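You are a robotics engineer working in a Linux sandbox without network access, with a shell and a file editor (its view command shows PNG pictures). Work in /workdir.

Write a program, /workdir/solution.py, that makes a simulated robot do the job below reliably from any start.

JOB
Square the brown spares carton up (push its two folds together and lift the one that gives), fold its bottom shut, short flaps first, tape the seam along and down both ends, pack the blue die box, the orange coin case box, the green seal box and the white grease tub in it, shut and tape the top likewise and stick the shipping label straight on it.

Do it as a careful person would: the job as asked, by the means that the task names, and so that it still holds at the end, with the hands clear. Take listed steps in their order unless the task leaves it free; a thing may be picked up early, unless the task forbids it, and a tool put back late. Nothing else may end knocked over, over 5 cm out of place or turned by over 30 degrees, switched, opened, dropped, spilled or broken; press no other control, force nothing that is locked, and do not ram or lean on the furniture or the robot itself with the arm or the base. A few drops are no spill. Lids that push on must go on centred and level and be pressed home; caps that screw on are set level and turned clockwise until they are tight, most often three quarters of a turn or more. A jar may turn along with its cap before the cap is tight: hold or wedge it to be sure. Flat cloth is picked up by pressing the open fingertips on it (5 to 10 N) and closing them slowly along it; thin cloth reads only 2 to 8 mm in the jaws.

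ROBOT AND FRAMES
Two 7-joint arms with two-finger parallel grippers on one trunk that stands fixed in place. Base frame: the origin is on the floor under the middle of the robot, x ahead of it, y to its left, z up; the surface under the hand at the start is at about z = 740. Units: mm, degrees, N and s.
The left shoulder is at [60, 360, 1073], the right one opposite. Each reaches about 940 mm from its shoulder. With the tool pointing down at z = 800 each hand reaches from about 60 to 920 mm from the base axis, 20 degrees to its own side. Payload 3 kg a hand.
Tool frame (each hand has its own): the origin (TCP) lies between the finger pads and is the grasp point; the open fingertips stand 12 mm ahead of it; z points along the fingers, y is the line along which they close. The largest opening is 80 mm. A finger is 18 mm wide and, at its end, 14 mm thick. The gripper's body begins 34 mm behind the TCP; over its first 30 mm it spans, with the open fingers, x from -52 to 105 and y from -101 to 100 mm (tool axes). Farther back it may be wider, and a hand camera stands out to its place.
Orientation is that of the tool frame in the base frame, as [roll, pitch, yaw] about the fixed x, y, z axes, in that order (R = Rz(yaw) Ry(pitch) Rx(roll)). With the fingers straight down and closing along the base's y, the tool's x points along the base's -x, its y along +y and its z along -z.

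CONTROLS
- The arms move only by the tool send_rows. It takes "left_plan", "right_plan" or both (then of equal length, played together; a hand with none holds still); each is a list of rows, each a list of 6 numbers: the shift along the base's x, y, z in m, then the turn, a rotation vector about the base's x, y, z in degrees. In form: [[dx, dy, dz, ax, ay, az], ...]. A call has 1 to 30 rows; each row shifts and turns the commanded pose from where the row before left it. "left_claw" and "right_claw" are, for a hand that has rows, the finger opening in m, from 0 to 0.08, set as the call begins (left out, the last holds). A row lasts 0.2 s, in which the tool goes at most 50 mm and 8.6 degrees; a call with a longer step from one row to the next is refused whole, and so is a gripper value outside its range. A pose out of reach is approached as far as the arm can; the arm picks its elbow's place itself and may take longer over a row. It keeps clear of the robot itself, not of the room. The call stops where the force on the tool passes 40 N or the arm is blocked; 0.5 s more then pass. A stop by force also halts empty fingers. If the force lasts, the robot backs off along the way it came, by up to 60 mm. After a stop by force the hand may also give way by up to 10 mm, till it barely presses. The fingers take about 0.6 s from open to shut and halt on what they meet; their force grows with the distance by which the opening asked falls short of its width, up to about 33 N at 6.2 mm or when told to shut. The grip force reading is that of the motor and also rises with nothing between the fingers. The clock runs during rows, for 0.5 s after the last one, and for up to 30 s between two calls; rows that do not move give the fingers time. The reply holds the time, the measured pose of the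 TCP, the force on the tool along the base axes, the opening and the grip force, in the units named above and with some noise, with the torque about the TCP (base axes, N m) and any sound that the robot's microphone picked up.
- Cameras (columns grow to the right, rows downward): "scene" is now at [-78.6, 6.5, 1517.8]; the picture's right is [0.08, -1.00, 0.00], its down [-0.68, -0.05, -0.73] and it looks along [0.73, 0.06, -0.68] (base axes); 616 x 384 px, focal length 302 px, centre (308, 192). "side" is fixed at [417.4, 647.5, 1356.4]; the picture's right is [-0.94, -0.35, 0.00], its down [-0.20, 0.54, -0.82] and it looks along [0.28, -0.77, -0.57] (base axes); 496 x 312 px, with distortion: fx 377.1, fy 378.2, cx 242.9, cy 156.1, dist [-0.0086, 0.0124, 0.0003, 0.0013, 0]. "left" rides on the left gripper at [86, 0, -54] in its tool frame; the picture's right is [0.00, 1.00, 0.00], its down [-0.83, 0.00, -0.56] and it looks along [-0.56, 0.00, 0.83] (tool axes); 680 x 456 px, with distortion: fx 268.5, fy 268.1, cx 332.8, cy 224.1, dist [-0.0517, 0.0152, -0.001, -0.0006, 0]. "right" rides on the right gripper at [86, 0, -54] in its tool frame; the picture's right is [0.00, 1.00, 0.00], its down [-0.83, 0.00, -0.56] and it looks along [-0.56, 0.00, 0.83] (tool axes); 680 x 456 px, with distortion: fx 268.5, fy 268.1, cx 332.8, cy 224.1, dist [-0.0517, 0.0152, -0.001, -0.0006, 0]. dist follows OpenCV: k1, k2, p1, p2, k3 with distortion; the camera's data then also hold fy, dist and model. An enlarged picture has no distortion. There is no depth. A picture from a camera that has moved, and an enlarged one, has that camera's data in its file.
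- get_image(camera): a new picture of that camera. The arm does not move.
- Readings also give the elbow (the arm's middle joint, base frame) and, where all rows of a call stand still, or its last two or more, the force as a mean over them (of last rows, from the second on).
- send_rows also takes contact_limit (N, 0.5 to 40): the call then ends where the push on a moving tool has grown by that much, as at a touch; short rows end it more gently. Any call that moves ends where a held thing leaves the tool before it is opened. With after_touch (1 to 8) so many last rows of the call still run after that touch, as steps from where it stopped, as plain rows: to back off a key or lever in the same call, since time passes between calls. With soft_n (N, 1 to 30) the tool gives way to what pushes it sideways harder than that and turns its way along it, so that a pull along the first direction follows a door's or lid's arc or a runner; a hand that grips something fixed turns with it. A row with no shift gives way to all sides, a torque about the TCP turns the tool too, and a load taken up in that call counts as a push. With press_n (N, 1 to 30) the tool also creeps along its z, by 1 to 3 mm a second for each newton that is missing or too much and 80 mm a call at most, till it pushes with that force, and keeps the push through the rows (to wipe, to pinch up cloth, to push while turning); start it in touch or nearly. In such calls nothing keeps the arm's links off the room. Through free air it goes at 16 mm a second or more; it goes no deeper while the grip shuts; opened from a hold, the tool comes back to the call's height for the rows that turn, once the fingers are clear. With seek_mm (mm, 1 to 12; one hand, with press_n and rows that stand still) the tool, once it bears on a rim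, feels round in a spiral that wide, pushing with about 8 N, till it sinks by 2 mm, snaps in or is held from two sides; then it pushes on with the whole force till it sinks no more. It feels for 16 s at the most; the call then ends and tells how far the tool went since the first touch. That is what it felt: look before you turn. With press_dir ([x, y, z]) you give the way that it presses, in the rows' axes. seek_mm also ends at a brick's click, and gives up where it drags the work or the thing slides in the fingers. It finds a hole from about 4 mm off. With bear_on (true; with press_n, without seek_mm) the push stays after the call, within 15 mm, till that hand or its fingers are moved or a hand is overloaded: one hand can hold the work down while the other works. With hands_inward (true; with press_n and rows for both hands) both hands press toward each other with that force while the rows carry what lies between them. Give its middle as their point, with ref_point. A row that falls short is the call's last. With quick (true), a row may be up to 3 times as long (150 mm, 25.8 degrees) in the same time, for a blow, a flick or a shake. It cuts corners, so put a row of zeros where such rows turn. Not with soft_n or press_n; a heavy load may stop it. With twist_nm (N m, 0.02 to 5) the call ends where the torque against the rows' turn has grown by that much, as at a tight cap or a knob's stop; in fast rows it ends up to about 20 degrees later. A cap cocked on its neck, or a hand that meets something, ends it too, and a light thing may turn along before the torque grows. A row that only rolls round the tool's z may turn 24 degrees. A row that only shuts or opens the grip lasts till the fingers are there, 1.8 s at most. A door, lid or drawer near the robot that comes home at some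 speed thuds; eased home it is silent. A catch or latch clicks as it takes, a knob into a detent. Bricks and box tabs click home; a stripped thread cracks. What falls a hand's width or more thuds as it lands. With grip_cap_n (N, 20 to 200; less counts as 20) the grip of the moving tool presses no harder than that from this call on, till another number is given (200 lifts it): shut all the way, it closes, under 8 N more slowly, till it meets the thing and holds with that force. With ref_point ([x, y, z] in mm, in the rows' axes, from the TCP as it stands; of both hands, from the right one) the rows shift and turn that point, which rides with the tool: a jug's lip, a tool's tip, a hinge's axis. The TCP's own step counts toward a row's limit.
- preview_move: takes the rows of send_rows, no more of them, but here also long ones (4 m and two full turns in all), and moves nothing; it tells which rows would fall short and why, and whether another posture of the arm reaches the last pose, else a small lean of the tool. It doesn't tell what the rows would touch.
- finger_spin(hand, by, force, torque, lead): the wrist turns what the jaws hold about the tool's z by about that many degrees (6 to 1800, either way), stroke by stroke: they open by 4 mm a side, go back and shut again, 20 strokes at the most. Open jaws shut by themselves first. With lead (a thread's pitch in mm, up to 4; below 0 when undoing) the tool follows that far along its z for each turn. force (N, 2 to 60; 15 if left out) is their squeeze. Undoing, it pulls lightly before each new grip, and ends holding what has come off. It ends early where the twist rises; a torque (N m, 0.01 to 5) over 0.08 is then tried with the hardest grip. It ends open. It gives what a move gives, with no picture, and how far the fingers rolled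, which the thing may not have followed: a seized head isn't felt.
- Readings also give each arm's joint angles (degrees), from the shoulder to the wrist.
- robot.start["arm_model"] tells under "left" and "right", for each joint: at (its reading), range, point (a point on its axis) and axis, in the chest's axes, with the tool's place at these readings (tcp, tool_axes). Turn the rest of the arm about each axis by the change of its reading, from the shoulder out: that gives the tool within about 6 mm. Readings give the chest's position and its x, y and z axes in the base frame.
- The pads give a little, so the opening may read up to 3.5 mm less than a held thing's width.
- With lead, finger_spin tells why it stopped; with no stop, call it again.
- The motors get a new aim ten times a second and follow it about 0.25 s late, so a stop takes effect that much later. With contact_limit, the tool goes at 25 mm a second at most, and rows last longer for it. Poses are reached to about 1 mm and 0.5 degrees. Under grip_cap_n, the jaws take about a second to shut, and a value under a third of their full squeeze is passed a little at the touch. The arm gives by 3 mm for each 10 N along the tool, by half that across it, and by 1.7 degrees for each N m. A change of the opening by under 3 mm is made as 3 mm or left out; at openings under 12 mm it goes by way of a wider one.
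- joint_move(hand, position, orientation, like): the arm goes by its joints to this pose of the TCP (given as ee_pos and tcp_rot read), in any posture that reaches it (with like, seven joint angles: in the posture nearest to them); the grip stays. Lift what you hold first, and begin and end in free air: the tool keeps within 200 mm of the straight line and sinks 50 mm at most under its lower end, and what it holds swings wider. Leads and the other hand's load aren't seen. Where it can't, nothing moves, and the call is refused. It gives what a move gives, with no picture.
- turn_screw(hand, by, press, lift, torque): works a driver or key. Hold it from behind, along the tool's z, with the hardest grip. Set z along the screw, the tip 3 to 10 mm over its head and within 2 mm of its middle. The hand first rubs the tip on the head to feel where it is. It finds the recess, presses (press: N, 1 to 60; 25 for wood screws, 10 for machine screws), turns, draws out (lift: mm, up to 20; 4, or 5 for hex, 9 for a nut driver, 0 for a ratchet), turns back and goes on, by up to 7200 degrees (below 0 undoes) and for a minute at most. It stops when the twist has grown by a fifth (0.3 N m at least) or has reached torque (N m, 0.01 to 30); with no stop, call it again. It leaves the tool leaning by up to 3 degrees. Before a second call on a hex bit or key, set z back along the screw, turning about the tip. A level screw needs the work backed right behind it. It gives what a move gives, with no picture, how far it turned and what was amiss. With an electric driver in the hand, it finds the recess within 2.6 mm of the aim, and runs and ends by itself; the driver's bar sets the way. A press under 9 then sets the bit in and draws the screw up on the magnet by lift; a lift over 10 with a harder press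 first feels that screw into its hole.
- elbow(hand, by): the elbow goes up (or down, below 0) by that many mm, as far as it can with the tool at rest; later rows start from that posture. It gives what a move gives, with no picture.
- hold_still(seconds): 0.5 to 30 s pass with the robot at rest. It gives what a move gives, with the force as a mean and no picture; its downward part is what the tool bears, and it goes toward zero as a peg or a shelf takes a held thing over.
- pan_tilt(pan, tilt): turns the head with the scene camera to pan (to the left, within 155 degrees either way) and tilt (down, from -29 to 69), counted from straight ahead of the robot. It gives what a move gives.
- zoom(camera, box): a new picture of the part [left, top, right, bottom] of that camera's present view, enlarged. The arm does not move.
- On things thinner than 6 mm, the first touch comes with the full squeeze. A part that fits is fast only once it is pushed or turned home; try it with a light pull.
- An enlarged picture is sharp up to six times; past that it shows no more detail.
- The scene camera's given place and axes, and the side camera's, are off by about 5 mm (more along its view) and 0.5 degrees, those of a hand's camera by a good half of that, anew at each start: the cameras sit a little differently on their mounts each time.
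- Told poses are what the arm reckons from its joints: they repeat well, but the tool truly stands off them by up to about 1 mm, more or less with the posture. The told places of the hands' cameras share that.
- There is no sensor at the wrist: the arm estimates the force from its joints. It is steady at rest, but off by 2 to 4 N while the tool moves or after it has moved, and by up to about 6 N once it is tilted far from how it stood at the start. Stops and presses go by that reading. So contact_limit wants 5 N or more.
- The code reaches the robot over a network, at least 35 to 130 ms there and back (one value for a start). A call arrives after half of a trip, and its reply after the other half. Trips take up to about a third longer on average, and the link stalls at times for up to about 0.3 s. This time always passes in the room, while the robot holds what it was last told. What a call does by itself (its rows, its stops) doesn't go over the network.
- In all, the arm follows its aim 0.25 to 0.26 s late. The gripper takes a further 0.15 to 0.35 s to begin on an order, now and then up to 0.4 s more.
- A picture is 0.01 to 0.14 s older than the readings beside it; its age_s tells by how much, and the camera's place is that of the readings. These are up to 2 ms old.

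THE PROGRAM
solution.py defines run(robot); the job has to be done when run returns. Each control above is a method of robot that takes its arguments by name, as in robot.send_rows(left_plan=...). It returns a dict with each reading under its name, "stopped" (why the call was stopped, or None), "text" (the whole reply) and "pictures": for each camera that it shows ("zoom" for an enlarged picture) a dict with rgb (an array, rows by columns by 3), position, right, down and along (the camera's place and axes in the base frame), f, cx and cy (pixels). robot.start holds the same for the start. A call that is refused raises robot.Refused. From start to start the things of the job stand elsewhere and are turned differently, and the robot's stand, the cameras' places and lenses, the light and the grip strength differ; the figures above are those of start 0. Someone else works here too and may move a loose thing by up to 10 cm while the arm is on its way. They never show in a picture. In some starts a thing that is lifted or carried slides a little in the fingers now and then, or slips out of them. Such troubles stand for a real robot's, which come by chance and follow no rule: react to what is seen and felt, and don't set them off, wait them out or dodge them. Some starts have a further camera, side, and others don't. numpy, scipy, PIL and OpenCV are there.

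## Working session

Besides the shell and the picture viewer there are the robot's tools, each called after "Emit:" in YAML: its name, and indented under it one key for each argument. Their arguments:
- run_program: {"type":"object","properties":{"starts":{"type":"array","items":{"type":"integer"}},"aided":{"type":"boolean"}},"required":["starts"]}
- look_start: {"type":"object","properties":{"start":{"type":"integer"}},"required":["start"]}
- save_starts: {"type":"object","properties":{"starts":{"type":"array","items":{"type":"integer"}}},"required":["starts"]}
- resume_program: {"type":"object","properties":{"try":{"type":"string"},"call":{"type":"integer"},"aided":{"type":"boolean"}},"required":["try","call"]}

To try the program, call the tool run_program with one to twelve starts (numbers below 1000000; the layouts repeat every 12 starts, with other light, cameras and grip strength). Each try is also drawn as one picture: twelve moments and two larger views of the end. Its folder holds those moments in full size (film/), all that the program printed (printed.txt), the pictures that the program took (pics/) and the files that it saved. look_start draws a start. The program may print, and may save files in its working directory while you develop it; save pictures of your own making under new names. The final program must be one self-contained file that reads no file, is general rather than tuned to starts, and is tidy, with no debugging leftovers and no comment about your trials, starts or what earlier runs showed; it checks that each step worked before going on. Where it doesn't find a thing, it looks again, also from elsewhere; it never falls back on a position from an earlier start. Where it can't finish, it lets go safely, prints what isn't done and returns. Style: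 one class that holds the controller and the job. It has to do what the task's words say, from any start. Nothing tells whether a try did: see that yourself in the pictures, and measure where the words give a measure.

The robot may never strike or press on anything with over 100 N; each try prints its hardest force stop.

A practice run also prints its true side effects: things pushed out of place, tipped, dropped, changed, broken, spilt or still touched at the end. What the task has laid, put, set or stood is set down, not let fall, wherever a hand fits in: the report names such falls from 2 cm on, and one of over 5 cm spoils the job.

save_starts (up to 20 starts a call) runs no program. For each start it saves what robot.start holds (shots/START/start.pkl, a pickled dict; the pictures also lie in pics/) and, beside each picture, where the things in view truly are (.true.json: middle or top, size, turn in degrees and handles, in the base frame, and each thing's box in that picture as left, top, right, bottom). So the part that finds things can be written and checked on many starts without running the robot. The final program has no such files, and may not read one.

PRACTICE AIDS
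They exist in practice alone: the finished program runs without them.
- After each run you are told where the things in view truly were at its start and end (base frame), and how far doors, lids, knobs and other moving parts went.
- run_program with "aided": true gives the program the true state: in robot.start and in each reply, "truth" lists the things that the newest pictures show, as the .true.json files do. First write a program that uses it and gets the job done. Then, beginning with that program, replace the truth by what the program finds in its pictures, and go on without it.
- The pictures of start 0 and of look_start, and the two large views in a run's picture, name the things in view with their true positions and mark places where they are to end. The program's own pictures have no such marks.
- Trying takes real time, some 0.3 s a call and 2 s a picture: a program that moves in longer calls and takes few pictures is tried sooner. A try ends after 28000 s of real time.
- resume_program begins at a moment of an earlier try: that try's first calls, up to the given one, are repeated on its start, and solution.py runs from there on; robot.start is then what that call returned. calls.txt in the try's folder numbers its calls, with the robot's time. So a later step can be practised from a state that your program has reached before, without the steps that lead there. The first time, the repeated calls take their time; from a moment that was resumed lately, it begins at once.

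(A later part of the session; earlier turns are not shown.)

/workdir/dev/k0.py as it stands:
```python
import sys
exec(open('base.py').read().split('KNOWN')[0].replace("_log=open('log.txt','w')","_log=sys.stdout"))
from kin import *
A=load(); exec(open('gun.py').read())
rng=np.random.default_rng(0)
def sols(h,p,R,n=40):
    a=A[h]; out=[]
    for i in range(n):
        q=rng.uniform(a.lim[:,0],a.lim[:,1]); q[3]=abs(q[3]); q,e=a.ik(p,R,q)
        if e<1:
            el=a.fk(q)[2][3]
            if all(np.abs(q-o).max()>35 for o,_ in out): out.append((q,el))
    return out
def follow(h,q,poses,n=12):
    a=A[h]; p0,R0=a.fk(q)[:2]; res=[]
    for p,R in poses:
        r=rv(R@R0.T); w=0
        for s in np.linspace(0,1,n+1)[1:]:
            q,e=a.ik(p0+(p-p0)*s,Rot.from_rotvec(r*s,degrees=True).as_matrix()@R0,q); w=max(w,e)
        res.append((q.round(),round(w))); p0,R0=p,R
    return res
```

```bash
cd /workdir; ls; ls dev; wc -l dev/*.py; cat dev/base.py
```

```text
dev
pics
runs
shots
solution.py
start0
base.py
base0.py
e1.py
e2.py
e3.py
flap.py
gun.py
k0.py
k1.py
k2.py
k3.py
k4.py
kin.py
mk
mont.py
pr
sq.py
top.py
turn.py
yaw.py
zm
zr
  109 dev/base.py
   58 dev/base0.py
   14 dev/e1.py
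    5 dev/e2.py
   24 dev/e3.py
   32 dev/flap.py
   12 dev/gun.py
   21 dev/k0.py
    6 dev/k1.py
   19 dev/k2.py
   29 dev/k3.py
   34 dev/k4.py
   34 dev/kin.py
   13 dev/mont.py
   37 dev/sq.py
   15 dev/top.py
   15 dev/turn.py
   21 dev/yaw.py
  498 total
import numpy as np, cv2, json, os, sys, time
_log=open('log.txt','w')
def print(*a):
    _log.write(' '.join(str(x) for x in a)+'\n'); _log.flush()
from scipy.spatial.transform import Rotation as Rot
from PIL import Image
np.set_printoptions(precision=1,suppress=True,linewidth=200)
X,Y,Z=np.eye(3)
def V(*a): return np.array(a,float)
def unit(v):
    v=np.asarray(v,float); return v/np.linalg.norm(v)
def frame(z,x=None,y=None):
    z=unit(z)
    if x is not None:
        x=np.asarray(x,float); x=unit(x-z*(x@z)); y=np.cross(z,x)
    else:
        y=np.asarray(y,float); y=unit(y-z*(y@z)); x=np.cross(y,z)
    return np.column_stack([x,y,z])
def rot(axis,deg): return Rot.from_rotvec(unit(axis)*np.radians(deg)).as_matrix()
def rv(R): return Rot.from_matrix(R).as_rotvec(degrees=True)
def sind(a): return np.sin(np.radians(a))
def cosd(a): return np.cos(np.radians(a))
DOWN=frame([0,0,-1],x=[-1,0,0])
CAMP=V(86,0,-54); CAMR=np.column_stack([[0,1,0],[-.828,0,-.561],[-.561,0,.828]])
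def proj(c,P):
    q=np.atleast_2d(P)-c['position']; x=q@c['right']/(q@c['along']); y=q@c['down']/(q@c['along'])
    if c.get('dist') is not None:
        k1,k2,p1,p2,k3=c['dist']; r2=x*x+y*y; f=1+k1*r2+k2*r2*r2+k3*r2**3
        x,y=x*f+2*p1*x*y+p2*(r2+2*x*x),y*f+p1*(r2+2*y*y)+2*p2*x*y
    return np.stack([c['f']*x+c['cx'],c.get('fy',c['f'])*y+c['cy']],-1)
KNOWN=('time:','chest','head pan','left joints allow','right joints allow','stops so far')+tuple(h+k for h in('left_','right_') for k in('ee_pos','tcp_rot','ft_force','moment','grip_width','grasp_force','joint angles','elbow:','mean force'))
class B:
    def __init__(s,robot):
        s.r=robot; s.last=robot.start; s.cmd={h:s.pose(h) for h in('left','right')}; s.T={}; s.cams={}; s.n=0; s.quiet=False
        s.take(robot.start)
    def take(s,d):
        if 'left_ee_pos' in d: s.last=d
        if d.get('truth'): s.tt=s.n
        for c,p in (d.get('pictures') or {}).items():
            if c!='zoom': s.cams[c]=p
        for x in d.get('truth') or []: s.T[x['name'].replace('brown spares ','')]=dict(x,t=s.n)
        return d
    def call(s,name,**kw):
        s.n+=1
        return s.take(getattr(s.r,name)(**kw))
    def pose(s,h):
        return np.array(s.last[h+'_ee_pos'],float),Rot.from_euler('xyz',s.last[h+'_tcp_rot'],degrees=True).as_matrix()
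    def force(s,h): return np.array(s.last[h+'_ft_force'])
    def run(s,paths,step=45,dstep=8,claw=None,hold=0,**kw):
        """paths: hand -> list of (p,R), equal length."""
        cur={h:s.cmd[h] for h in paths}; rows={h:[] for h in paths}; ends={h:[] for h in paths}
        for k in range(max(len(v) for v in paths.values())):
            nxt={}; n=1
            for h,v in paths.items():
                p,R=v[min(k,len(v)-1)]; p=cur[h][0] if p is None else np.array(p,float); R=cur[h][1] if R is None else R
                nxt[h]=(p,R); n=max(n,int(np.ceil(max(np.linalg.norm(p-cur[h][0])/step,np.linalg.norm(rv(R@cur[h][1].T))/dstep)-1e-6)))
            for h in paths:
                dp=(nxt[h][0]-cur[h][0])/n; dr=rv(nxt[h][1]@cur[h][1].T)/n
                for i in range(1,n+1):
                    rows[h].append([float(x) for x in np.r_[dp/1000,dr]]); ends[h].append((cur[h][0]+dp*i,Rot.from_rotvec(dr*i,degrees=True).as_matrix()@cur[h][1]))
            cur=nxt
        for h in paths:
            rows[h]+=[[0]*6]*hold; ends[h]+=[cur[h]]*hold
        N=len(rows[h]); m=int(np.ceil(N/np.ceil(N/30)))
        for i in range(0,N,m):
            a={h+'_plan':rows[h][i:i+m] for h in paths}
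            if i==0 and claw: a.update({h+'_claw':w/1000 for h,w in claw.items()})
            d=s.call('send_rows',**a,**kw)
            for h in paths: s.cmd[h]=ends[h][min(i+m,N)-1]
            odd=[l for l in d['text'].split('\n') if not l.startswith(KNOWN)]
            if odd or d['stopped']: print('   !!',odd or d['stopped'])
            if d['stopped'] or any('out of reach' in l for l in odd):
                for h in paths: s.cmd[h]=s.pose(h)
                break
        if any(k in kw for k in('press_n','soft_n')):
            for h in paths: s.cmd[h]=s.pose(h)
        if not s.quiet: s.show(*paths)
        return d
    def show(s,*hs):
        print(f'#{s.n}',*[f"{h[0]} {s.pose(h)[0]} e{s.pose(h)[0]-s.cmd[h][0]} a{np.linalg.norm(rv(s.pose(h)[1]@s.cmd[h][1].T)):.1f} F{s.force(h)} w{s.last[h+'_grip_width']}" for h in hs])
    def go(s,h,p=None,R=None,w=None,**kw):
        return s.run({h:[(p,R)]},claw=None if w is None else {h:w},**kw)
    def by(s,h,d,**kw): return s.go(h,s.cmd[h][0]+np.array(d,float),**kw)
    def grip(s,h,w,**kw): return s.go(h,w=w,hold=3,**kw)
    def jm(s,h,p,R,like=None):
        kw={} if like is None else {'like':[float(x) for x in like]}
        d=s.call('joint_move',hand=h,position=[float(x) for x in p],orientation=[float(x) for x in Rot.from_matrix(R).as_euler('xyz',degrees=True)],**kw)
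        s.cmd[h]=(np.array(p,float),R)
        if d['stopped']: print('   !!',d['stopped']); s.cmd[h]=s.pose(h)
        s.show(h); print('    q',d[h+'_joint angles'])
    def pic(s,c): return s.call('get_image',camera=c)['pictures'][c]
    def zoom(s,c,box): return s.call('zoom',camera=c,box=box)['pictures']['zoom']
    def cam(s,c):
        if c in('left','right'):
            p,R=s.pose(c); A=R@CAMR
            return dict(position=p+R@CAMP,right=A[:,0],down=A[:,1],along=A[:,2],f=268.5,cx=332.8,cy=224.1,size=(680,456))
        if c not in s.cams: s.pic(c)
        return dict(s.cams[c],size=s.cams[c]['rgb'].shape[1::-1])
    def look(s,c,P,r):
        cam=s.cam(c); P=np.array(P,float); u,v=proj(cam,P)[0]; W,H=cam['size']
        half=min(W/2,cam['f']*r/((P-cam['position'])@cam['along'])); hh=half*H/W
        u=np.clip(u,half,W-half); v=np.clip(v,hh,H-hh)
        return s.zoom(c,[int(u-half),int(v-hh),int(u+half),int(v+hh)])
    def carton(s):
        t=s.T.get('carton',{}); print('   carton',t.get('centre'),'yaw',t.get('yaw'),'tilt',t.get('tilt'),t.get('t'),'|',' '.join(f"{''.join(w[0] for w in n.split()[1:])}={x['now']:.0f}"+('' if x['t']>=s.n-2 else '?') for n,x in sorted(s.T.items(),key=lambda kv:kv[0].split()[::-1]) if 'now' in x and abs(x['now'])>1.5 and n!='carton back wall'))
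def aim(eye,target,down):
    a=unit(np.array(target,float)-eye); d=unit(np.array(down,float)-a*(a@np.array(down,float))); R=np.column_stack([np.cross(d,a),d,a])@CAMR.T
    R=Rot.from_matrix(R).as_matrix()
    return np.array(eye,float)-R@CAMP,R
```

```bash
cd /workdir; for f in sq turn flap yaw gun e1; do echo "#### $f"; cat dev/$f.py; done; cat dev/mk dev/pr dev/zm
```

```text
#### sq
def tand(a): return np.tan(np.radians(a))
class Sq:
    def __init__(s,b):
        s.b=b; t=b.T['carton']; s.c=V(*t['centre'][:2],740); s.yaw=t['yaw']; s.u=V(cosd(s.yaw),sind(s.yaw),0); s.v=np.cross(Z,s.u)
        s.t=14; s.RR=rot(s.v,s.t)@rot(Z,s.yaw+90)@DOWN; s.H=s.c+s.u*110+Z*3.4
    def right(s,a,push=0,down=0):
        u=s.u; K=s.H+150*(u*cosd(a)+Z*sind(a)); dz=np.interp(a,[90,130],[2,5])
        du=0 if dz>=0 else max(dz*tand(s.t),min(3.4,dz/tand(a)+3.4/sind(a)) if a<90 else dz/tand(a)+3.4/sind(a)); d=unit(K-(s.H-220*u))
        return K+Z*(dz-down)+u*du-d*push-s.RR@V(0,-40,12),s.RR
    def left(s,a,push=0):
        tl=np.interp(a,[15,60],[2.5,27]); R=rot(s.v,-tl)@rot(Z,s.yaw)@DOWN
        p=s.c-s.u*(110-push+max(0,75*(1/tand(77)-1/tand(a))))-R@V(-9,0,9); p[2]=740.8+12*cosd(tl)+8*sind(tl)
        return p,R
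    def open(s):
        b=s.b; pl,RL=s.left(2,-8); pr,RR=s.right(2,-8)
        b.run({'left':[(pl+50*Z,RL)],'right':[(pr+50*Z,RR)]},claw={'left':0,'right':80})
        b.run({'left':[(pl+10*Z,RL)],'right':[(pr+10*Z,RR)]},step=10); b.run({'left':[(pl,RL)],'right':[(pr,RR)]},step=2.5)
        b.run({'left':[s.left(2,8)],'right':[s.right(2,8)]},step=2,hold=2); b.pic('scene'); b.carton()
        for a in (8,15,25,45,60,70,80,90,100):
            F=np.interp(a,[8,15,25,45,80],[8,7,5,3,2])
            b.run({'left':[s.left(a,F)],'right':[s.right(a,F,np.interp(a,[45,90],[0,6]))]},step=5,dstep=3,hold=2); b.pic('scene'); b.carton()
        b.by('left',-s.u*30+Z*5,step=10); b.by('left',-s.u*150+Z*150-s.v*100); b.pic('scene'); b.carton()
    def bend(s,a0,a1):
        b=s.b
        b.run({'right':[s.right(a,0,np.interp(a,[100,130],[6,4])) for a in np.arange(a0,a1+1,5)]},step=14,hold=2); b.pic('scene'); b.carton()
    def back(s,a1,a0):
        b=s.b
        b.run({'right':[s.right(a,0,0) for a in np.arange(a1,a0-1,-5)]},step=14,hold=2); b.pic('scene'); b.carton()
def drag(b,c1,yaw1):
    t=b.T['carton']; c=V(*t['centre'][:2],740); yaw=t['yaw']
    def at(c,yaw,z): return c+V(cosd(yaw),sind(yaw),0)*100+Z*z,rot(Z,yaw+90)@DOWN
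    b.go('right',*at(c,yaw,60),w=80); b.go('right',*at(c,yaw,20),step=8,hold=2); 
    b.go('right',*at(V(*c1,740),yaw1,20),step=12,dstep=3,hold=1); b.by('right',Z*50,step=20); b.pic('scene'); b.carton()
def park(b,name,to):
    t=b.T[name]; p=V(*t['centre'][:2],757); yaw=(t['yaw']+90)%180-90 if 'tub' not in name else 0; R=rot(Z,yaw)@DOWN
    b.go('left',p+Z*90,R,w=76); b.go('left',p,step=15); b.grip('left',0,grip_cap_n=20); b.by('left',Z*70,step=25)
    b.go('left',V(*to,827),DOWN); b.go('left',V(*to,757.3),step=15); b.grip('left',76); b.by('left',Z*70,step=35)
#### turn
def quarter(b,c,u,hh,hd,dv,zc,to,s=15,w=44):
    """c: centre of the body's bounding box on the table; hh half height, hd half depth"""
    v=np.cross(Z,u); C=c+Z*hh; G=c+v*dv+Z*zc; H={}
    for h,k in (('left',-1),('right',1)):
        R=frame(-k*u*cosd(s)+v*sind(s),x=-v); H[h]=(G+k*u*113.4-R@V(8,0,12),R,k)
    b.run({h:[(p+k*u*40+Z*120,rot(u,0)@R),(p+k*u*25,R)] for h,(p,R,k) in H.items()},claw={'left':w,'right':w}); print(b.last['left_joint angles'],b.last['right_joint angles'])
    b.run({h:[(p-k*u*5,R)] for h,(p,R,k) in H.items()},step=4,hold=2)
    path={h:[] for h in H}; C1=V(*to,740+hd)
    for a in (0,10,20,30,45,60,70,80,90):
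        Q=rot(-u,a); M=C+(C1-C)*a/90; M[2]=740+hh*cosd(a)+hd*sind(a)+12
        for h,(p,R,k) in H.items(): path[h].append((M+Q@(p-k*u*5-C),Q@R))
    b.run(path,step=15,dstep=5); print(b.last['left_joint angles'],b.last['right_joint angles'])
    b.run({h:[(b.cmd[h][0]-Z*13,None)] for h in H},step=3,hold=2); b.pic('scene'); b.carton()
    b.run({h:[(b.cmd[h][0]+H[h][2]*u*12,None)] for h in H},step=4)
    b.run({h:[(b.cmd[h][0]+H[h][2]*u*60+Z*30,None),(b.cmd[h][0]+H[h][2]*u*80+Z*200,DOWN)] for h in H}); b.pic('scene'); b.carton()
#### flap
def tipat(R,sgn,P,n,w=80):
    """TCP so that the finger on the sgn side of y touches the plane through P with normal n"""
    cs=[R@V(0,sgn*(w/2+e),13) for e in (0,14)]; m=R@V(0,sgn*(w/2+7),13)
    return P-m+n*(m@n-min(c@n for c in cs))
def shorts(b,c,u,zh,betas,tilt=25,show=True):
    v=np.cross(Z,u)
    def at(k,be,back=0):
        i=-k*u; R=frame(i*sind(tilt)-Z*cosd(tilt),x=-v); d=i*sind(be)+Z*cosd(be); n=-i*cosd(be)+Z*sind(be)
        P=V(c[0],c[1],zh)+k*u*110+d*np.interp(be,[0,90,135],[52,45,34])+n*(3.4+back)
        return tipat(R,-k*(-1) if False else k,P,n),R
    H=(('left',-1),('right',1))
    b.run({h:[(at(k,0,20)[0]+Z*60,at(k,0)[1]),at(k,0,20)] for h,k in H},claw={'left':80,'right':80})
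    a0=0
    for a1 in betas:
        if a1<0: b.call('hold_still',seconds=-a1); b.pic('scene'); print('hold',-a1); b.carton(); continue
        b.run({h:[at(k,be) for be in np.linspace(a0,a1,int(abs(a1-a0)/10)+2)] for h,k in H},step=6,hold=2); a0=a1
        if show: b.pic('scene'); b.carton()
    b.run({h:[(b.cmd[h][0]+Z*40+k*u*10,None),(b.cmd[h][0]+Z*120+k*u*80,None)] for h,k in H},step=20); b.pic('scene'); b.carton()
def where(b):
    t=b.T['carton']; u=V(cosd(t['yaw']),sind(t['yaw']),0); return V(*t['centre'][:2],740)+np.cross(Z,u)*76.7,u
def longflap(b,h,c,u,zh,k,betas):
    """k=-1 near flap, +1 far flap"""
    v=np.cross(Z,u); i=-k*v; R=frame(-Z,x=-v)
    def at(be,pre=0):
        d=i*sind(be)+Z*cosd(be); n=-i*cosd(be)+Z*sind(be)
        return V(c[0],c[1],zh)+k*v*75+d*75+n*3.4+Z*(12-pre)-i*np.interp(be,[0,90],[-2,4]),R
    b.go(h,*at(0,-40),w=60); b.go(h,*at(0,-3),step=12); a0=0
    for a1 in betas:
        if a1<0: b.call('hold_still',seconds=-a1); continue
        b.run({h:[at(be,np.interp(be,[0,10],[0,2.5])) for be in np.linspace(a0,a1,int(abs(a1-a0)/5)+2)]},step=4,hold=2); a0=a1
        b.pic('scene'); b.carton()
    b.run({h:[at(be,0) for be in np.linspace(a0,45,6)]+[at(45,-40)]},step=10); b.pic('scene'); b.carton()
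#### yaw
def pinchyaw(b,h,c,u,k,top,c1,ang,xdir):
    v=np.cross(Z,u); R=frame(-Z,x=xdir*u); P=c+k*v*76.7; P[2]=top-14
    b.go(h,P+Z*60,R,w=50); b.go(h,P,step=15); b.grip(h,0); print(b.last[h+'_joint angles'])
    path=[]
    for s in np.linspace(0,1,7)[1:]:
        Q=rot(Z,ang*s); path.append((c+(c1-c)*s+Q@(P-c),Q@R))
    b.run({h:path},step=12,dstep=5,hold=1); print(b.last[h+'_joint angles'])
    b.grip(h,40); b.by(h,Z*60); b.pic('scene'); b.carton()
def longs(b,c,u,zh,betas,tilt=25,w=60):
    v=np.cross(Z,u); v=v*np.sign(v[1]); H=(('left',1),('right',-1))
    def at(k,be,back=0):
        i=-k*v; R=frame(i*sind(tilt)-Z*cosd(tilt),x=-i); d=i*sind(be)+Z*cosd(be); n=-i*cosd(be)+Z*sind(be)
        P=V(c[0],c[1],zh)+k*v*75+d*45+n*(3.4+back); cs=[R@V(e,0,12) for e in(-9,9)]; m=R@V(0,0,12)
        return P-m+n*(m@n-min(x@n for x in cs)),R
    b.run({h:[(at(k,0,30)[0]+Z*70,at(k,0)[1]),at(k,0,30)] for h,k in H},claw={'left':w,'right':w})
    a0=0
    for a1 in betas:
        if a1<0: b.call('hold_still',seconds=-a1); b.pic('scene'); print('hold',-a1); b.carton(); continue
        b.run({h:[at(k,be) for be in np.linspace(a0,a1,int(abs(a1-a0)/10)+2)] for h,k in H},step=6,hold=2); a0=a1
        b.pic('scene'); b.carton()
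    b.run({h:[(b.cmd[h][0]+Z*30+k*v*30,None),(b.cmd[h][0]+Z*120+k*v*120,None)] for h,k in H},step=20); b.pic('scene'); b.carton()
#### gun
ROLLER=V(-200,-33,0); TAU=0
def gunpose(P,t,phi):
    R=np.column_stack([cosd(phi)*t+sind(phi)*Z,-sind(phi)*t+cosd(phi)*Z,np.cross(t,Z)])
    return P-R@ROLLER,R@rot(Y,-TAU)
def gunrep(b):
    t=b.T.get('red tape gun'); p,R=b.pose('right'); R=R@rot(Y,TAU)
    print('   gun handle',R.T@(V(*t['handles'][0])-p),'centre',R.T@(V(*t['centre'])-p),t['t'])
def takegun(b):
    u=V(cosd(4),sind(4),0); g=V(784,-541,769)+35*u; R=rot(Z,4)@DOWN@rot(Y,-TAU)
    b.go('right',g+60*Z,R,w=60); b.go('right',g,step=12); b.grip('right',0)
    b.by('right',[0,0,60],step=15)
    return g,R
#### e1
def run(robot):
    b=B(robot); b.pic('scene'); u=V(cosd(-12),sind(-12),0); v=np.cross(Z,u); t=-u; top=920.4; c=V(653,-143,top)+v*76.7+u*3.4
    K=c-t*113.4; N=c+t*113.4
    b.cmd['right']=gunpose(K+t*220+Z*9,t,38)
    def mv(P,ph,step=4):
        d=b.go('right',*gunpose(P,t,ph),step=step,hold=2); print('      at',((P-c)@t).round(),(P-c)[2].round(),b.last['right_moment'])
    mv(N+t*4+Z*9,38); mv(N+t*18+Z*6,38); mv(N+t*18-Z*10,38)
    for d in (14,11,8,5): mv(N+t*d-Z*10,38,2)
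    for z in range(-20,-80,-10): mv(N+t*5+Z*z,38)
    print(b.last['right_joint angles']); b.pic('scene'); b.carton(); b.look('right',N,80)
    for ph in (44,50,56): mv(N+t*5-Z*70,ph)
    b.pic('scene'); b.carton(); b.look('right',N,80)
    for d in (30,60,90,120,150): mv(N+t*d-Z*70,50,10)
    b.go('right',V(550,-400,1050),DOWN);  b.look('scene',N,120); b.pic('right')
#!/bin/sh
cd /workdir/dev; cat base.py "$@" > ../solution.py
#!/bin/bash
R=${2:-$(ls -d /workdir/runs/*/ | tail -1)}
F=$(find $R -name log.txt | head -1)
head -${1:-200} $F | cut -c1-220
#!/bin/bash
# zm cols scale first count [run]  : montage of zooms of the newest run
R=${5:-$(ls -d /workdir/runs/*/ | tail -1)}
rm -f /tmp/m.png; python3 /workdir/dev/mont.py /tmp/m.png $1 $2 $(ls $R/pics/*zoom.png | tail -n +$3 | head -$4)
```

View /workdir/start0/pics/000_scene.png

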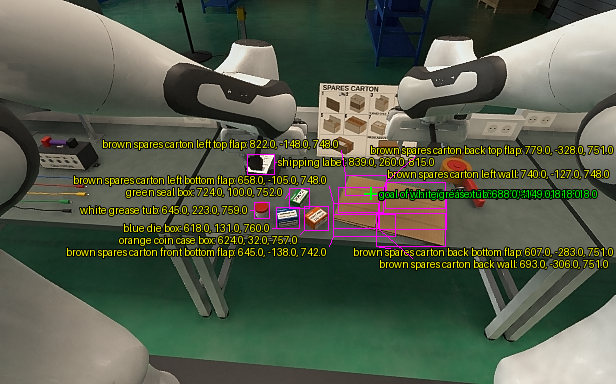

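```bash
cd /workdir; ls shots/0 shots/0/pics runs | head -80; cat shots/0/pics/*scene*.true.json | head -c 5000; cat dev/kin.py; cat dev/k4.py
```

```text
runs:
002_start0
003_start0
004_start0
005_start0
006_start0
007_start0
008_start0
009_start0
010_start0
011_start0
012_start0
013_start0
014_start0
015_start0
016_start0
017_start0
018_start0
019_start0
020_start0
021_start0
022_start0
023_start0
024_start0
025_start0
026_start0
027_start0
028_start0
029_start0
030_start0
031_start0
032_start0
033_start0
034_start0
035_start0
036_start0
037_start0
037_start2
037_start3
037_start5
037_start7
037_start8

shots/0:
pics
start.pkl

shots/0/pics:
000_left.json
000_left.png
000_left.true.json
000_right.json
000_right.png
000_right.true.json
000_scene.json
000_scene.png
000_scene.true.json
000_side.json
000_side.png
000_side.true.json
{"time_s": 0.0, "things": [{"name": "brown spares carton", "centre": [731.0, -161.0, 742.0], "size": [220.0, 101.0, 4.0], "yaw": -105.0, "tilt": 0, "foot_top_z": [740.0, 743.0]}, {"name": "blue die box", "centre": [618.0, 131.0, 760.0], "size": [70.0, 50.0, 40.0], "yaw": -73.0, "tilt": 0, "foot_top_z": [740.0, 780.0], "box": [276, 207, 299, 228]}, {"name": "brown spares carton inside", "top": [688.0, -149.0, 818.0], "size": [208.0, 138.0], "yaw": -105.0}, {"name": "orange coin case box", "centre": [624.0, 32.0, 757.0], "size": [65.0, 50.0, 35.0], "yaw": -41.0, "tilt": 0, "foot_top_z": [740.0, 775.0], "box": [304, 206, 328, 230]}, {"name": "green seal box", "centre": [724.0, 100.0, 752.0], "size": [75.0, 45.0, 25.0], "yaw": -23.0, "tilt": 0, "foot_top_z": [740.0, 765.0], "box": [289, 188, 309, 208]}, {"name": "white grease tub", "centre": [645.0, 223.0, 759.0], "size": [48.0, 48.0, 38.0], "yaw": 169.0, "tilt": 0, "foot_top_z": [740.0, 778.0], "box":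 [254, 202, 269, 218]}, {"name": "shipping label", "centre": [839.0, 260.0, 815.0], "size": [76.0, 114.0, 0.0], "yaw": -95.0, "tilt": 0, "foot_top_z": [814.0, 816.0], "box": [247, 154, 274, 174]}, {"name": "brown spares carton back bottom flap", "centre": [607.0, -283.0, 751.0], "handles": [[569.0, -310.0, 751.0]], "moves": "turns", "axis": [-0.25, -0.97, 0.0], "pivot": [644.0, -293.0, 751.0], "now": 0.0, "shut_open": [90.0, 0.0], "box": [376, 213, 445, 246]}, {"name": "brown spares carton back wall", "centre": [693.0, -306.0, 751.0], "moves": "turns", "axis": [-0.97, 0.25, 0.0], "pivot": [665.0, -412.0, 749.0], "now": 178.0, "shut_open": [90.0, 0.0], "box": [379, 194, 446, 229]}, {"name": "brown spares carton right bottom flap", "centre": [602.0, -318.0, 744.0], "handles": [[579.0, -287.0, 744.0]], "moves": "turns", "axis": [0.25, 0.97, -0.03], "pivot": [639.0, -328.0, 744.0], "now": -0.0, "shut_open": [90.0, 0.0]}, {"name": "brown spares carton front bottom flap", "centre": [645.0, -138.0, 742.0], "handles": [[625.0, -96.0, 742.0]], "moves": "turns", "axis": [0.25, 0.97, 0.0], "pivot": [682.0, -148.0, 742.0], "now": 0.0, "shut_open": [90.0, 0.0], "box": [333, 214, 395, 236]}, {"name": "brown spares carton left bottom flap", "centre": [658.0, -105.0, 748.0], "handles": [[623.0, -121.0, 749.0]], "moves": "turns", "axis": [-0.25, -0.97, 0.03], "pivot": [695.0, -115.0, 748.0], "now": 0.0, "shut_open": [90.0, 0.0], "box": [333, 203, 378, 228]}, {"name": "brown spares carton left wall", "centre": [740.0, -127.0, 748.0], "moves": "turns", "axis": [-0.97, 0.25, 0.0], "pivot": [721.0, -199.0, 749.0], "now": 2.0, "shut_open": [90.0, 0.0], "box": [338, 187, 383, 212]}, {"name": "brown spares carton back top flap", "centre": [779.0, -328.0, 751.0], "handles": [[807.0, -336.0, 751.0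]], "moves": "turns", "axis": [0.25, 0.97, 0.0], "pivot": [742.0, -318.0, 751.0], "now": 0.0, "shut_open": [90.0, 0.0], "box": [385, 182, 445, 208]}, {"name": "brown spares carton front top flap", "centre": [817.0, -183.0, 742.0], "handles": [[846.0, -191.0, 742.0]], "moves": "turns", "axis": [-0.25, -0.97, 0.0], "pivot": [780.0, -173.0, 742.0], "now": 0.0, "shut_open": [90.0, 0.0]}, {"name": "brown spares carton left top flap", "centre": [822.0, -148.0, 748.0], "handles": [[851.0, -156.0, 748.0]], "moves": "turns", "axis": [0.25, 0.97, -0.03], "pivot": [785.0, -139.0, 748.0], "now": 0.0, "shut_open": [90.0, 0.0], "box": [345, 175, 386, 195]}]}import numpy as np, pickle
from scipy.spatial.transform import Rotation as Rot
class Arm:
    def __init__(s,m,chest=(0,0,1073)):
        s.q0=np.array(m['at'],float); s.lim=np.array(m['range'],float)
        s.pt=np.array(m['point'],float)+chest; s.ax=np.array(m['axis'],float); s.ax/=np.linalg.norm(s.ax,axis=1)[:,None]
        s.p0=np.array(m['tcp'],float)+chest; s.R0=Rot.from_matrix(np.array(m['tool_axes']).T).as_matrix()
        s.K=np.array([[[0,-a[2],a[1]],[a[2],0,-a[0]],[-a[1],a[0],0]] for a in s.ax]); s.K2=s.K@s.K
    def fk(s,q):
        R=np.eye(3); t=np.zeros(3); P=[];A=[]
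        d=np.radians(np.asarray(q)-s.q0)
        for i in range(7):
            P.append(R@s.pt[i]+t); A.append(R@s.ax[i])
            Ri=np.eye(3)+np.sin(d[i])*s.K[i]+(1-np.cos(d[i]))*s.K2[i]
            t=t+R@(s.pt[i]-Ri@s.pt[i]); R=R@Ri
        return R@s.p0+t,R@s.R0,np.array(P),np.array(A)
    def ik(s,p,R,q,it=60,margin=3):
        q=np.array(q,float); lo=s.lim[:,0]+margin; hi=s.lim[:,1]-margin; lo[3]=30
        for k in range(it):
            pp,RR,P,A=s.fk(q)
            e=np.r_[p-pp,200*Rot.from_matrix(R@RR.T).as_rotvec()]
            if np.linalg.norm(e)<0.3: break
            J=np.vstack([np.cross(A,pp-P).T,200*A.T])
            free=np.ones(7,bool)
            for _ in range(3):
                Jf=J*free; dq=np.degrees(Jf.T@np.linalg.solve(Jf@Jf.T+100*np.eye(6),e))
                bad=((q<=lo)&(dq<0))|((q>=hi)&(dq>0))
                if not bad.any(): break
                free&=~bad
            dq*=min(1,12/max(1e-9,np.abs(dq).max())); q=np.clip(q+dq,lo,hi)
        return q,np.linalg.norm(e)
def load():
    d=pickle.load(open('/workdir/shots/0/start.pkl','rb'))
    return {h:Arm(d['arm_model'][h]) for h in('left','right')}
exec(open('k3.py').read().split("if __name__")[0])
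def gp(P,t,phi,tau):
    p,R=gunpose(P,t,phi); return p,R@rot(Y,TAU-tau)
def best(h,q,p,R):
    a=A[h]; q,e=a.ik(p,R,q,margin=0)
    if e>1: return q,-e
    for it in range(25):
        pp,RR,P,Ax=a.fk(q); J=np.vstack([np.cross(Ax,pp-P).T,200*Ax.T]); n=np.linalg.svd(J)[2][-1]
        c=[(margin(h,q),q)]
        for s in(-4,4):
            q2,e=a.ik(p,R,q+s*n,margin=0)
            if e<1: c.append((min(margin(h,q2),30),q2))
        m,q2=max(c,key=lambda x:x[0])
        if q2 is q: break
        q=q2
    return q,margin(h,q)
def path(c,t,tau,top):
    E=c-t*125; N=c+t*125
    return [gp(P,t,ph,tau) for P,ph in [(E-t*15+Z*(top-55),90),(E+Z*(top+12),90),(c+Z*(top+12),70),(N+Z*(top+12),38),(N+Z*(top-55),38),(N+Z*(top-55),52)]]
if __name__=='__main__':
  a=A['right']
  for tau in (0,20):
    q0,e=a.ik(V(700,-400,1000),DOWN,a.q0)
    for ang in (140,155,170):
      for cy in (-150,-50,50):
        t=V(cosd(ang),sind(ang),0); out=[]
        for cx,top in ((650,920),(705,920),(650,848),(705,848)):
            q=q0; p0,R0=a.fk(q)[:2]; ms=[]; qs=[]
            for p,R in path(V(cx,cy,0),t,tau,top):
                r=rv(R@R0.T)
                for s in np.linspace(0,1,7)[1:]: q,m=best('right',q,p0+(p-p0)*s,Rot.from_rotvec(r*s,degrees=True).as_matrix()@R0)
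                ms.append(round(m)); qs.append(q.round()); p0,R0=p,R
            out.append(ms)
        print(tau,ang,cy,out,qs[0],qs[4])
```

```bash
cd /workdir; ls runs/034_start0; sed -n '/^def run(robot)/,$p' runs/034_start0/*.py 2>/dev/null; ./dev/pr 70 runs/034_start0 | cut -c1-170; cat dev/k3.py
```

```text
calls.txt
film
film.png
log.txt
pics
printed.txt
solution.py
def run(robot):
    b=B(robot); b.pic('scene'); c,u=where(b); v=np.cross(Z,u); t=-u; top=920.4; c=c+u*3.4; c[2]=top
    b.go('right',[640,-450,1050],DOWN); g,Rg=takegun(b); b.go('right',[700,-450,1000],DOWN); b.pic('right')
    R=frame(-Z*cosd(20)-t*sind(20),x=t); p=c+t*95+Z*14
    b.go('left',p+Z*90,R,w=40); b.go('left',p+Z*55); b.go('left',p-Z*6,step=5,hold=2); b.pic('scene'); b.carton()
    E=c-t*125.4; K=c-t*113.4; N=c+t*113.4; ph=90
    def mv(P,ph,step=4):
        d=b.go('right',*gunpose(P,t,ph),step=step,hold=2); print('      at',((P-c)@t).round(),(P-c)[2].round(),b.last['right_moment'])
    b.go('right',*gunpose(E-t*20+Z*60,t,ph)); print(b.last['right_joint angles'])
    mv(E-t*10-Z*75,ph,15); mv(E+t*7-Z*75,ph,2.5)
    for z in range(-65,0,10): mv(E+t*7+Z*z,ph)
    b.run({'right':[gunpose(K+6*(-t*cosd(a)+Z*sind(a))+Z*3*sind(a),t,ph) for a in (0,30,60,90)]},step=3,hold=2)
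    for d in range(10,125,10): mv(K+t*d+Z*9,ph)
    b.look('scene',c,150); b.carton()
    R2=frame(-Z*cosd(35)-v*sind(35),x=v); p2=c+t*30+v*64+Z*15
    b.by('left',Z*30+t*20,step=10); b.run({'left':[(p2+v*120+t*80+Z*40,R2),(p2+v*20+Z*20,R2)]},claw={'left':60}); b.go('left',p2-Z*6,step=3,hold=2); b.pic('scene'); b.carton()
    for d in range(130,226,10): mv(K+t*d+Z*9,np.interp(d,[120,210],[90,38]))
    b.run({'right':[gunpose(N+7*(t*sind(a)+Z*cosd(a)),t,38) for a in (0,30,60,90)]},step=3,hold=2); b.pic('scene'); b.carton()
    for z in range(-10,-80,-10): mv(N+t*6+Z*z,38)
    print(b.last['right_joint angles']); b.pic('scene'); b.carton(); b.look('side',N,120)
    for ph in (46,52,58): mv(N+t*6-Z*70,ph)
    b.pic('scene'); b.carton(); b.look('side',N,120)
    for d in (30,60,90,120): mv(N+t*d-Z*70,50,10)
    b.look('side',N,120); b.look('scene',N,120)
#2 r [ 639.1 -449.7 1050.6] e[-0.9  0.3  0.6] a0.1 F[-0.1  1.9 -0.9] w60.0
#3 r [ 819.3 -537.5  830.8] e[0.4 1.1 1.8] a0.4 F[-0.4  1.7 -0.1] w60.0
#4 r [ 818.4 -538.5  768.9] e[-0.5  0.1 -0.1] a0.3 F[-0.5  1.3  0.2] w60.0
#5 r [ 818.  -538.3  768.8] e[-0.9  0.3 -0.2] a0.4 F[1.7 1.  0. ] w22.0
#6 r [ 818.2 -538.2  829.2] e[-0.7  0.4  0.2] a0.4 F[-1.4  1.4 -4.1] w22.0
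#7 r [ 699.9 -449.6 1000.1] e[-0.1  0.4  0.1] a0.4 F[-0.7  1.  -3.6] w22.0
#9 l [ 579.8  -48.8 1025.1] e[0.5 0.1 0.7] a0.7 F[ 0.4 -0.3  2.4] w40.9
#10 l [579.7 -48.8 989.5] e[0.4 0.1 0.1] a0.4 F[-0.7  0.5  1.7] w40.9
#11 l [580.6 -48.9 933.3] e[1.3 0.  4.9] a0.5 F[-1.6  1.2 12.4] w40.3
   carton [652.0, -133.0, 866.0] yaw -15.0 tilt 90 12 | bbf=90 fbf=89 lbf=90 rbf=90 btf=2? lw=87 rw=87
#13 r [ 847.8 -105.3 1180.4] e[1.  0.5 0. ] a0.4 F[-0.6  1.2 -1.3] w22.0
[-11.5, 46.4, 30.4, 65.0, 76.5, 62.3, 71.5]
#14 r [ 838.1 -102.9 1045.7] e[1.1 0.8 0.3] a0.2 F[-0.8  0.3 -0.5] w22.0
      at -135.0 -75.0 [-0.46, 0.3, 0.12]
#15 r [ 822.2 -101.1 1046.4] e[ 1.8 -0.9  1. ] a1.4 F[ 4.2  0.5 -1.3] w22.0
      at -118.0 -75.0 [-0.38, -0.61, -0.01]
#16 r [ 822.3 -100.9 1055.9] e[ 1.9 -0.7  0.5] a1.3 F[ 3.6  1.  -2.6] w22.0
      at -118.0 -65.0 [-0.18, -0.51, 0.09]
#17 r [ 822.2 -101.1 1065.7] e[ 1.8 -0.9  0.3] a1.3 F[ 3.9  0.1 -2.8] w22.0
      at -118.0 -55.0 [-0.33, -0.49, 0.19]
   !! ['heard: rip']
#18 r [ 822.3 -101.1 1075.6] e[ 1.9 -0.9  0.2] a1.3 F[ 3.8 -0.1 -2.6] w22.0
      at -118.0 -45.0 [-0.35, -0.61, 0.14]
   !! ['heard: rip']
#19 r [ 822.  -101.1 1085.6] e[ 1.6 -0.9  0.2] a1.2 F[ 4.5  0.8 -2.5] w22.0
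      at -118.0 -35.0 [-0.44, -0.57, 0.16]
#20 r [ 822.  -101.5 1095.2] e[ 1.6 -1.3 -0.2] a1.2 F[ 4.3  0.2 -2.2] w22.0
      at -118.0 -25.0 [-0.37, -0.51, 0.22]
#21 r [ 822.1 -101.3 1105.1] e[ 1.7 -1.1 -0.3] a1.2 F[ 3.3  0.7 -2.5] w22.0
      at -118.0 -15.0 [-0.38, -0.58, 0.05]
   !! ['heard: rip']
#22 r [ 821.9 -101.3 1114.9] e[ 1.5 -1.1 -0.5] a1.2 F[ 3.2  0.3 -2.8] w22.0
      at -118.0 -5.0 [-0.45, -0.49, 0.16]
#23 r [ 816.4  -99.2 1129.8] e[ 0.9 -0.1  0.4] a0.6 F[3.3 0.1 0.1] w22.0
   !! ['heard: rip']
#24 r [ 805.8  -95.4 1131.8] e[0.1 1.6 2.4] a0.5 F[1.9 0.9 5.3] w22.0
      at -103.0 9.0 [-0.14, 0.21, 0.32]
#25 r [ 795.8  -93.7 1131.7] e[-0.1  1.3  2.3] a0.4 F[1.9 1.3 6.2] w22.0
      at -93.0 9.0 [-0.17, 0.34, 0.3]
   !! ['heard: rip']
#26 r [ 785.9  -91.6 1131.9] e[-0.2  1.3  2.5] a0.5 F[1.7 0.8 5.2] w22.0
      at -83.0 9.0 [0.01, 0.32, 0.23]
#27 r [ 776.2  -90.  1131.7] e[-0.1  0.8  2.3] a0.5 F[2.3 0.  7.1] w22.0
      at -73.0 9.0 [-0.22, 0.26, 0.29]
   !! ['heard: rip']
#28 r [ 766.3  -87.2 1131.7] e[-0.3  1.5  2.3] a0.6 F[2.3 1.3 7.4] w22.0
      at -63.0 9.0 [-0.3, 0.31, 0.41]
#29 r [ 756.9  -85.9 1131.7] e[0.1 0.7 2.3] a0.5 F[2.8 0.8 7.1] w22.0
      at -53.0 9.0 [-0.05, 0.22, 0.41]
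   !! ['heard: rip']
#30 r [ 746.3  -83.5 1131.8] e[-0.7  1.1  2.4] a0.5 F[3.3 1.2 7.5] w22.0
      at -43.0 9.0 [-0.2, 0.38, 0.4]
   !! ['heard: rip']
#31 r [ 736.2  -81.  1131.6] e[-1.   1.5  2.2] a0.5 F[2.9 1.9 7.1] w22.0
      at -33.0 9.0 [-0.26, 0.28, 0.44]
#32 r [ 726.6  -79.1 1131.8] e[-0.8  1.3  2.4] a0.4 F[2.1 1.7 6.9] w22.0
      at -23.0 9.0 [-0.41, 0.37, 0.16]
   !! ['heard: rip']
#33 r [ 717.   -77.7 1131.5] e[-0.7  0.6  2.1] a0.5 F[1.7 2.1 7. ] w22.0
      at -13.0 9.0 [-0.21, 0.31, 0.17]
#34 r [ 707.   -74.8 1131.5] e[-0.9  1.5  2.1] a0.6 F[2.5 1.2 7.2] w22.0
      at -3.0 9.0 [-0.19, 0.3, 0.24]
   !! ['heard: rip']
#35 r [ 696.7  -73.1 1131.4] e[-1.4  1.1  2. ] a0.6 F[2.3 1.4 7.5] w22.0
      at 7.0 9.0 [-0.25, 0.47, 0.23]
   carton [651.0, -133.0, 866.0] yaw -14.0 tilt 90 36 | bbf=90 fbf=90 lbf=90 rbf=90 btf=2? lw=87 rw=87?
#37 l [560.5 -43.9 957.9] e[ 0.7  0.9 -0.5] a0.4 F[-0.9 -0.1  1.7] w40.9
#38 l [660.9  20.5 955.1] e[ 0.5  0.8 -0.3] a0.4 F[-0.2  2.5  2.8] w60.0
#39 l [656.8   0.4 933.1] e[0.6 0.2 3.7] a0.3 F[-1.8  5.6 13.1] w60.3
   carton [651.0, -136.0, 866.0] yaw -14.0 tilt 90 40 | bbf=90 fbf=90 lbf=90 rbf=90 lw=87 rw=87
exec(open('k0.py').read())
def balls(h,q,gun=None):
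    p,R,P,Ax=A[h].fk(q); out=[]
    def seg(a,b,r,n=None):
        n=n or int(np.linalg.norm(b-a)/25)+2
        for s in np.linspace(0,1,n): out.append(np.r_[a+(b-a)*s,r])
    seg(P[0],P[2],62); seg(P[3]-Ax[3]*45,P[3]+Ax[3]*45,60); F=P[4]-(P[4]-P[3])@Ax[4]*Ax[4]
    seg(P[3],F,58); seg(F,P[4],58); seg(P[4]-Ax[5]*40,P[4]+Ax[5]*40,52); seg(P[4],p-R[:,2]*207,50); seg(p-R[:,2]*240,p-R[:,2]*130,45)
    seg(p+R@V(0,-78,-60),p+R@V(0,78,-60),26); seg(p+R@V(-30,0,-60),p+R@V(86,0,-55),22); seg(p+R@V(0,30,-20),p+R@V(0,30,3),10); seg(p+R@V(0,-30,-20),p+R@V(0,-30,3),10)
    if gun is not None:
        G=R@rot(Y,gun); seg(p+G@V(90,0,0),p+G@V(-30,0,0),13)
        for a in range(0,360,45): out.append(np.r_[p+G@V(-96+30*cosd(a),26+30*sind(a),0),30])
        seg(p+G@V(-200,-33,-15),p+G@V(-200,-33,15),14); seg(p+G@V(-190,-25,0),p+G@V(-130,0,0),27)
    return np.array(out)
def clear(a,b): return (np.linalg.norm(a[:,None,:3]-b[None,:,:3],axis=2)-a[:,None,3]-b[None,:,3]).min()
def margin(h,q):
    a=A[h]; return min((q-a.lim[:,0]).min(),(a.lim[:,1]-q).min(),q[3]-25)
if __name__=='__main__':
    QR=[[12.7,45.2,51.8,87.3,-112.8,85.6,-120.7],[19.8,55.4,48.6,79.4,-117.3,87.3,-117.9]]
    RB=np.vstack([balls('right',np.array(q),25) for q in QR]); print(A['right'].fk(np.array(QR[1]))[2])
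    res=[]
    for i in range(500):
        az=rng.uniform(-150,60); el=rng.uniform(0,90); z=V(cosd(az)*cosd(el),sind(az)*cosd(el),-sind(el))
        y=np.cross(Z,V(cosd(az),sind(az),0)); R=frame(z,y=y*rng.choice([-1,1]))
        p=V(rng.uniform(600,745),rng.uniform(-160,-20),932)
        for q,e in sols('left',p,R,3):
            res.append((clear(RB,balls('left',q)),az,el,p,R[:,0],q,e))
    res.sort(key=lambda r:-r[0])
    for r in res[:25]: print(round(r[0]),round(r[1]),round(r[2]),r[3].round(),r[4],r[5].round(),r[6].round())
```

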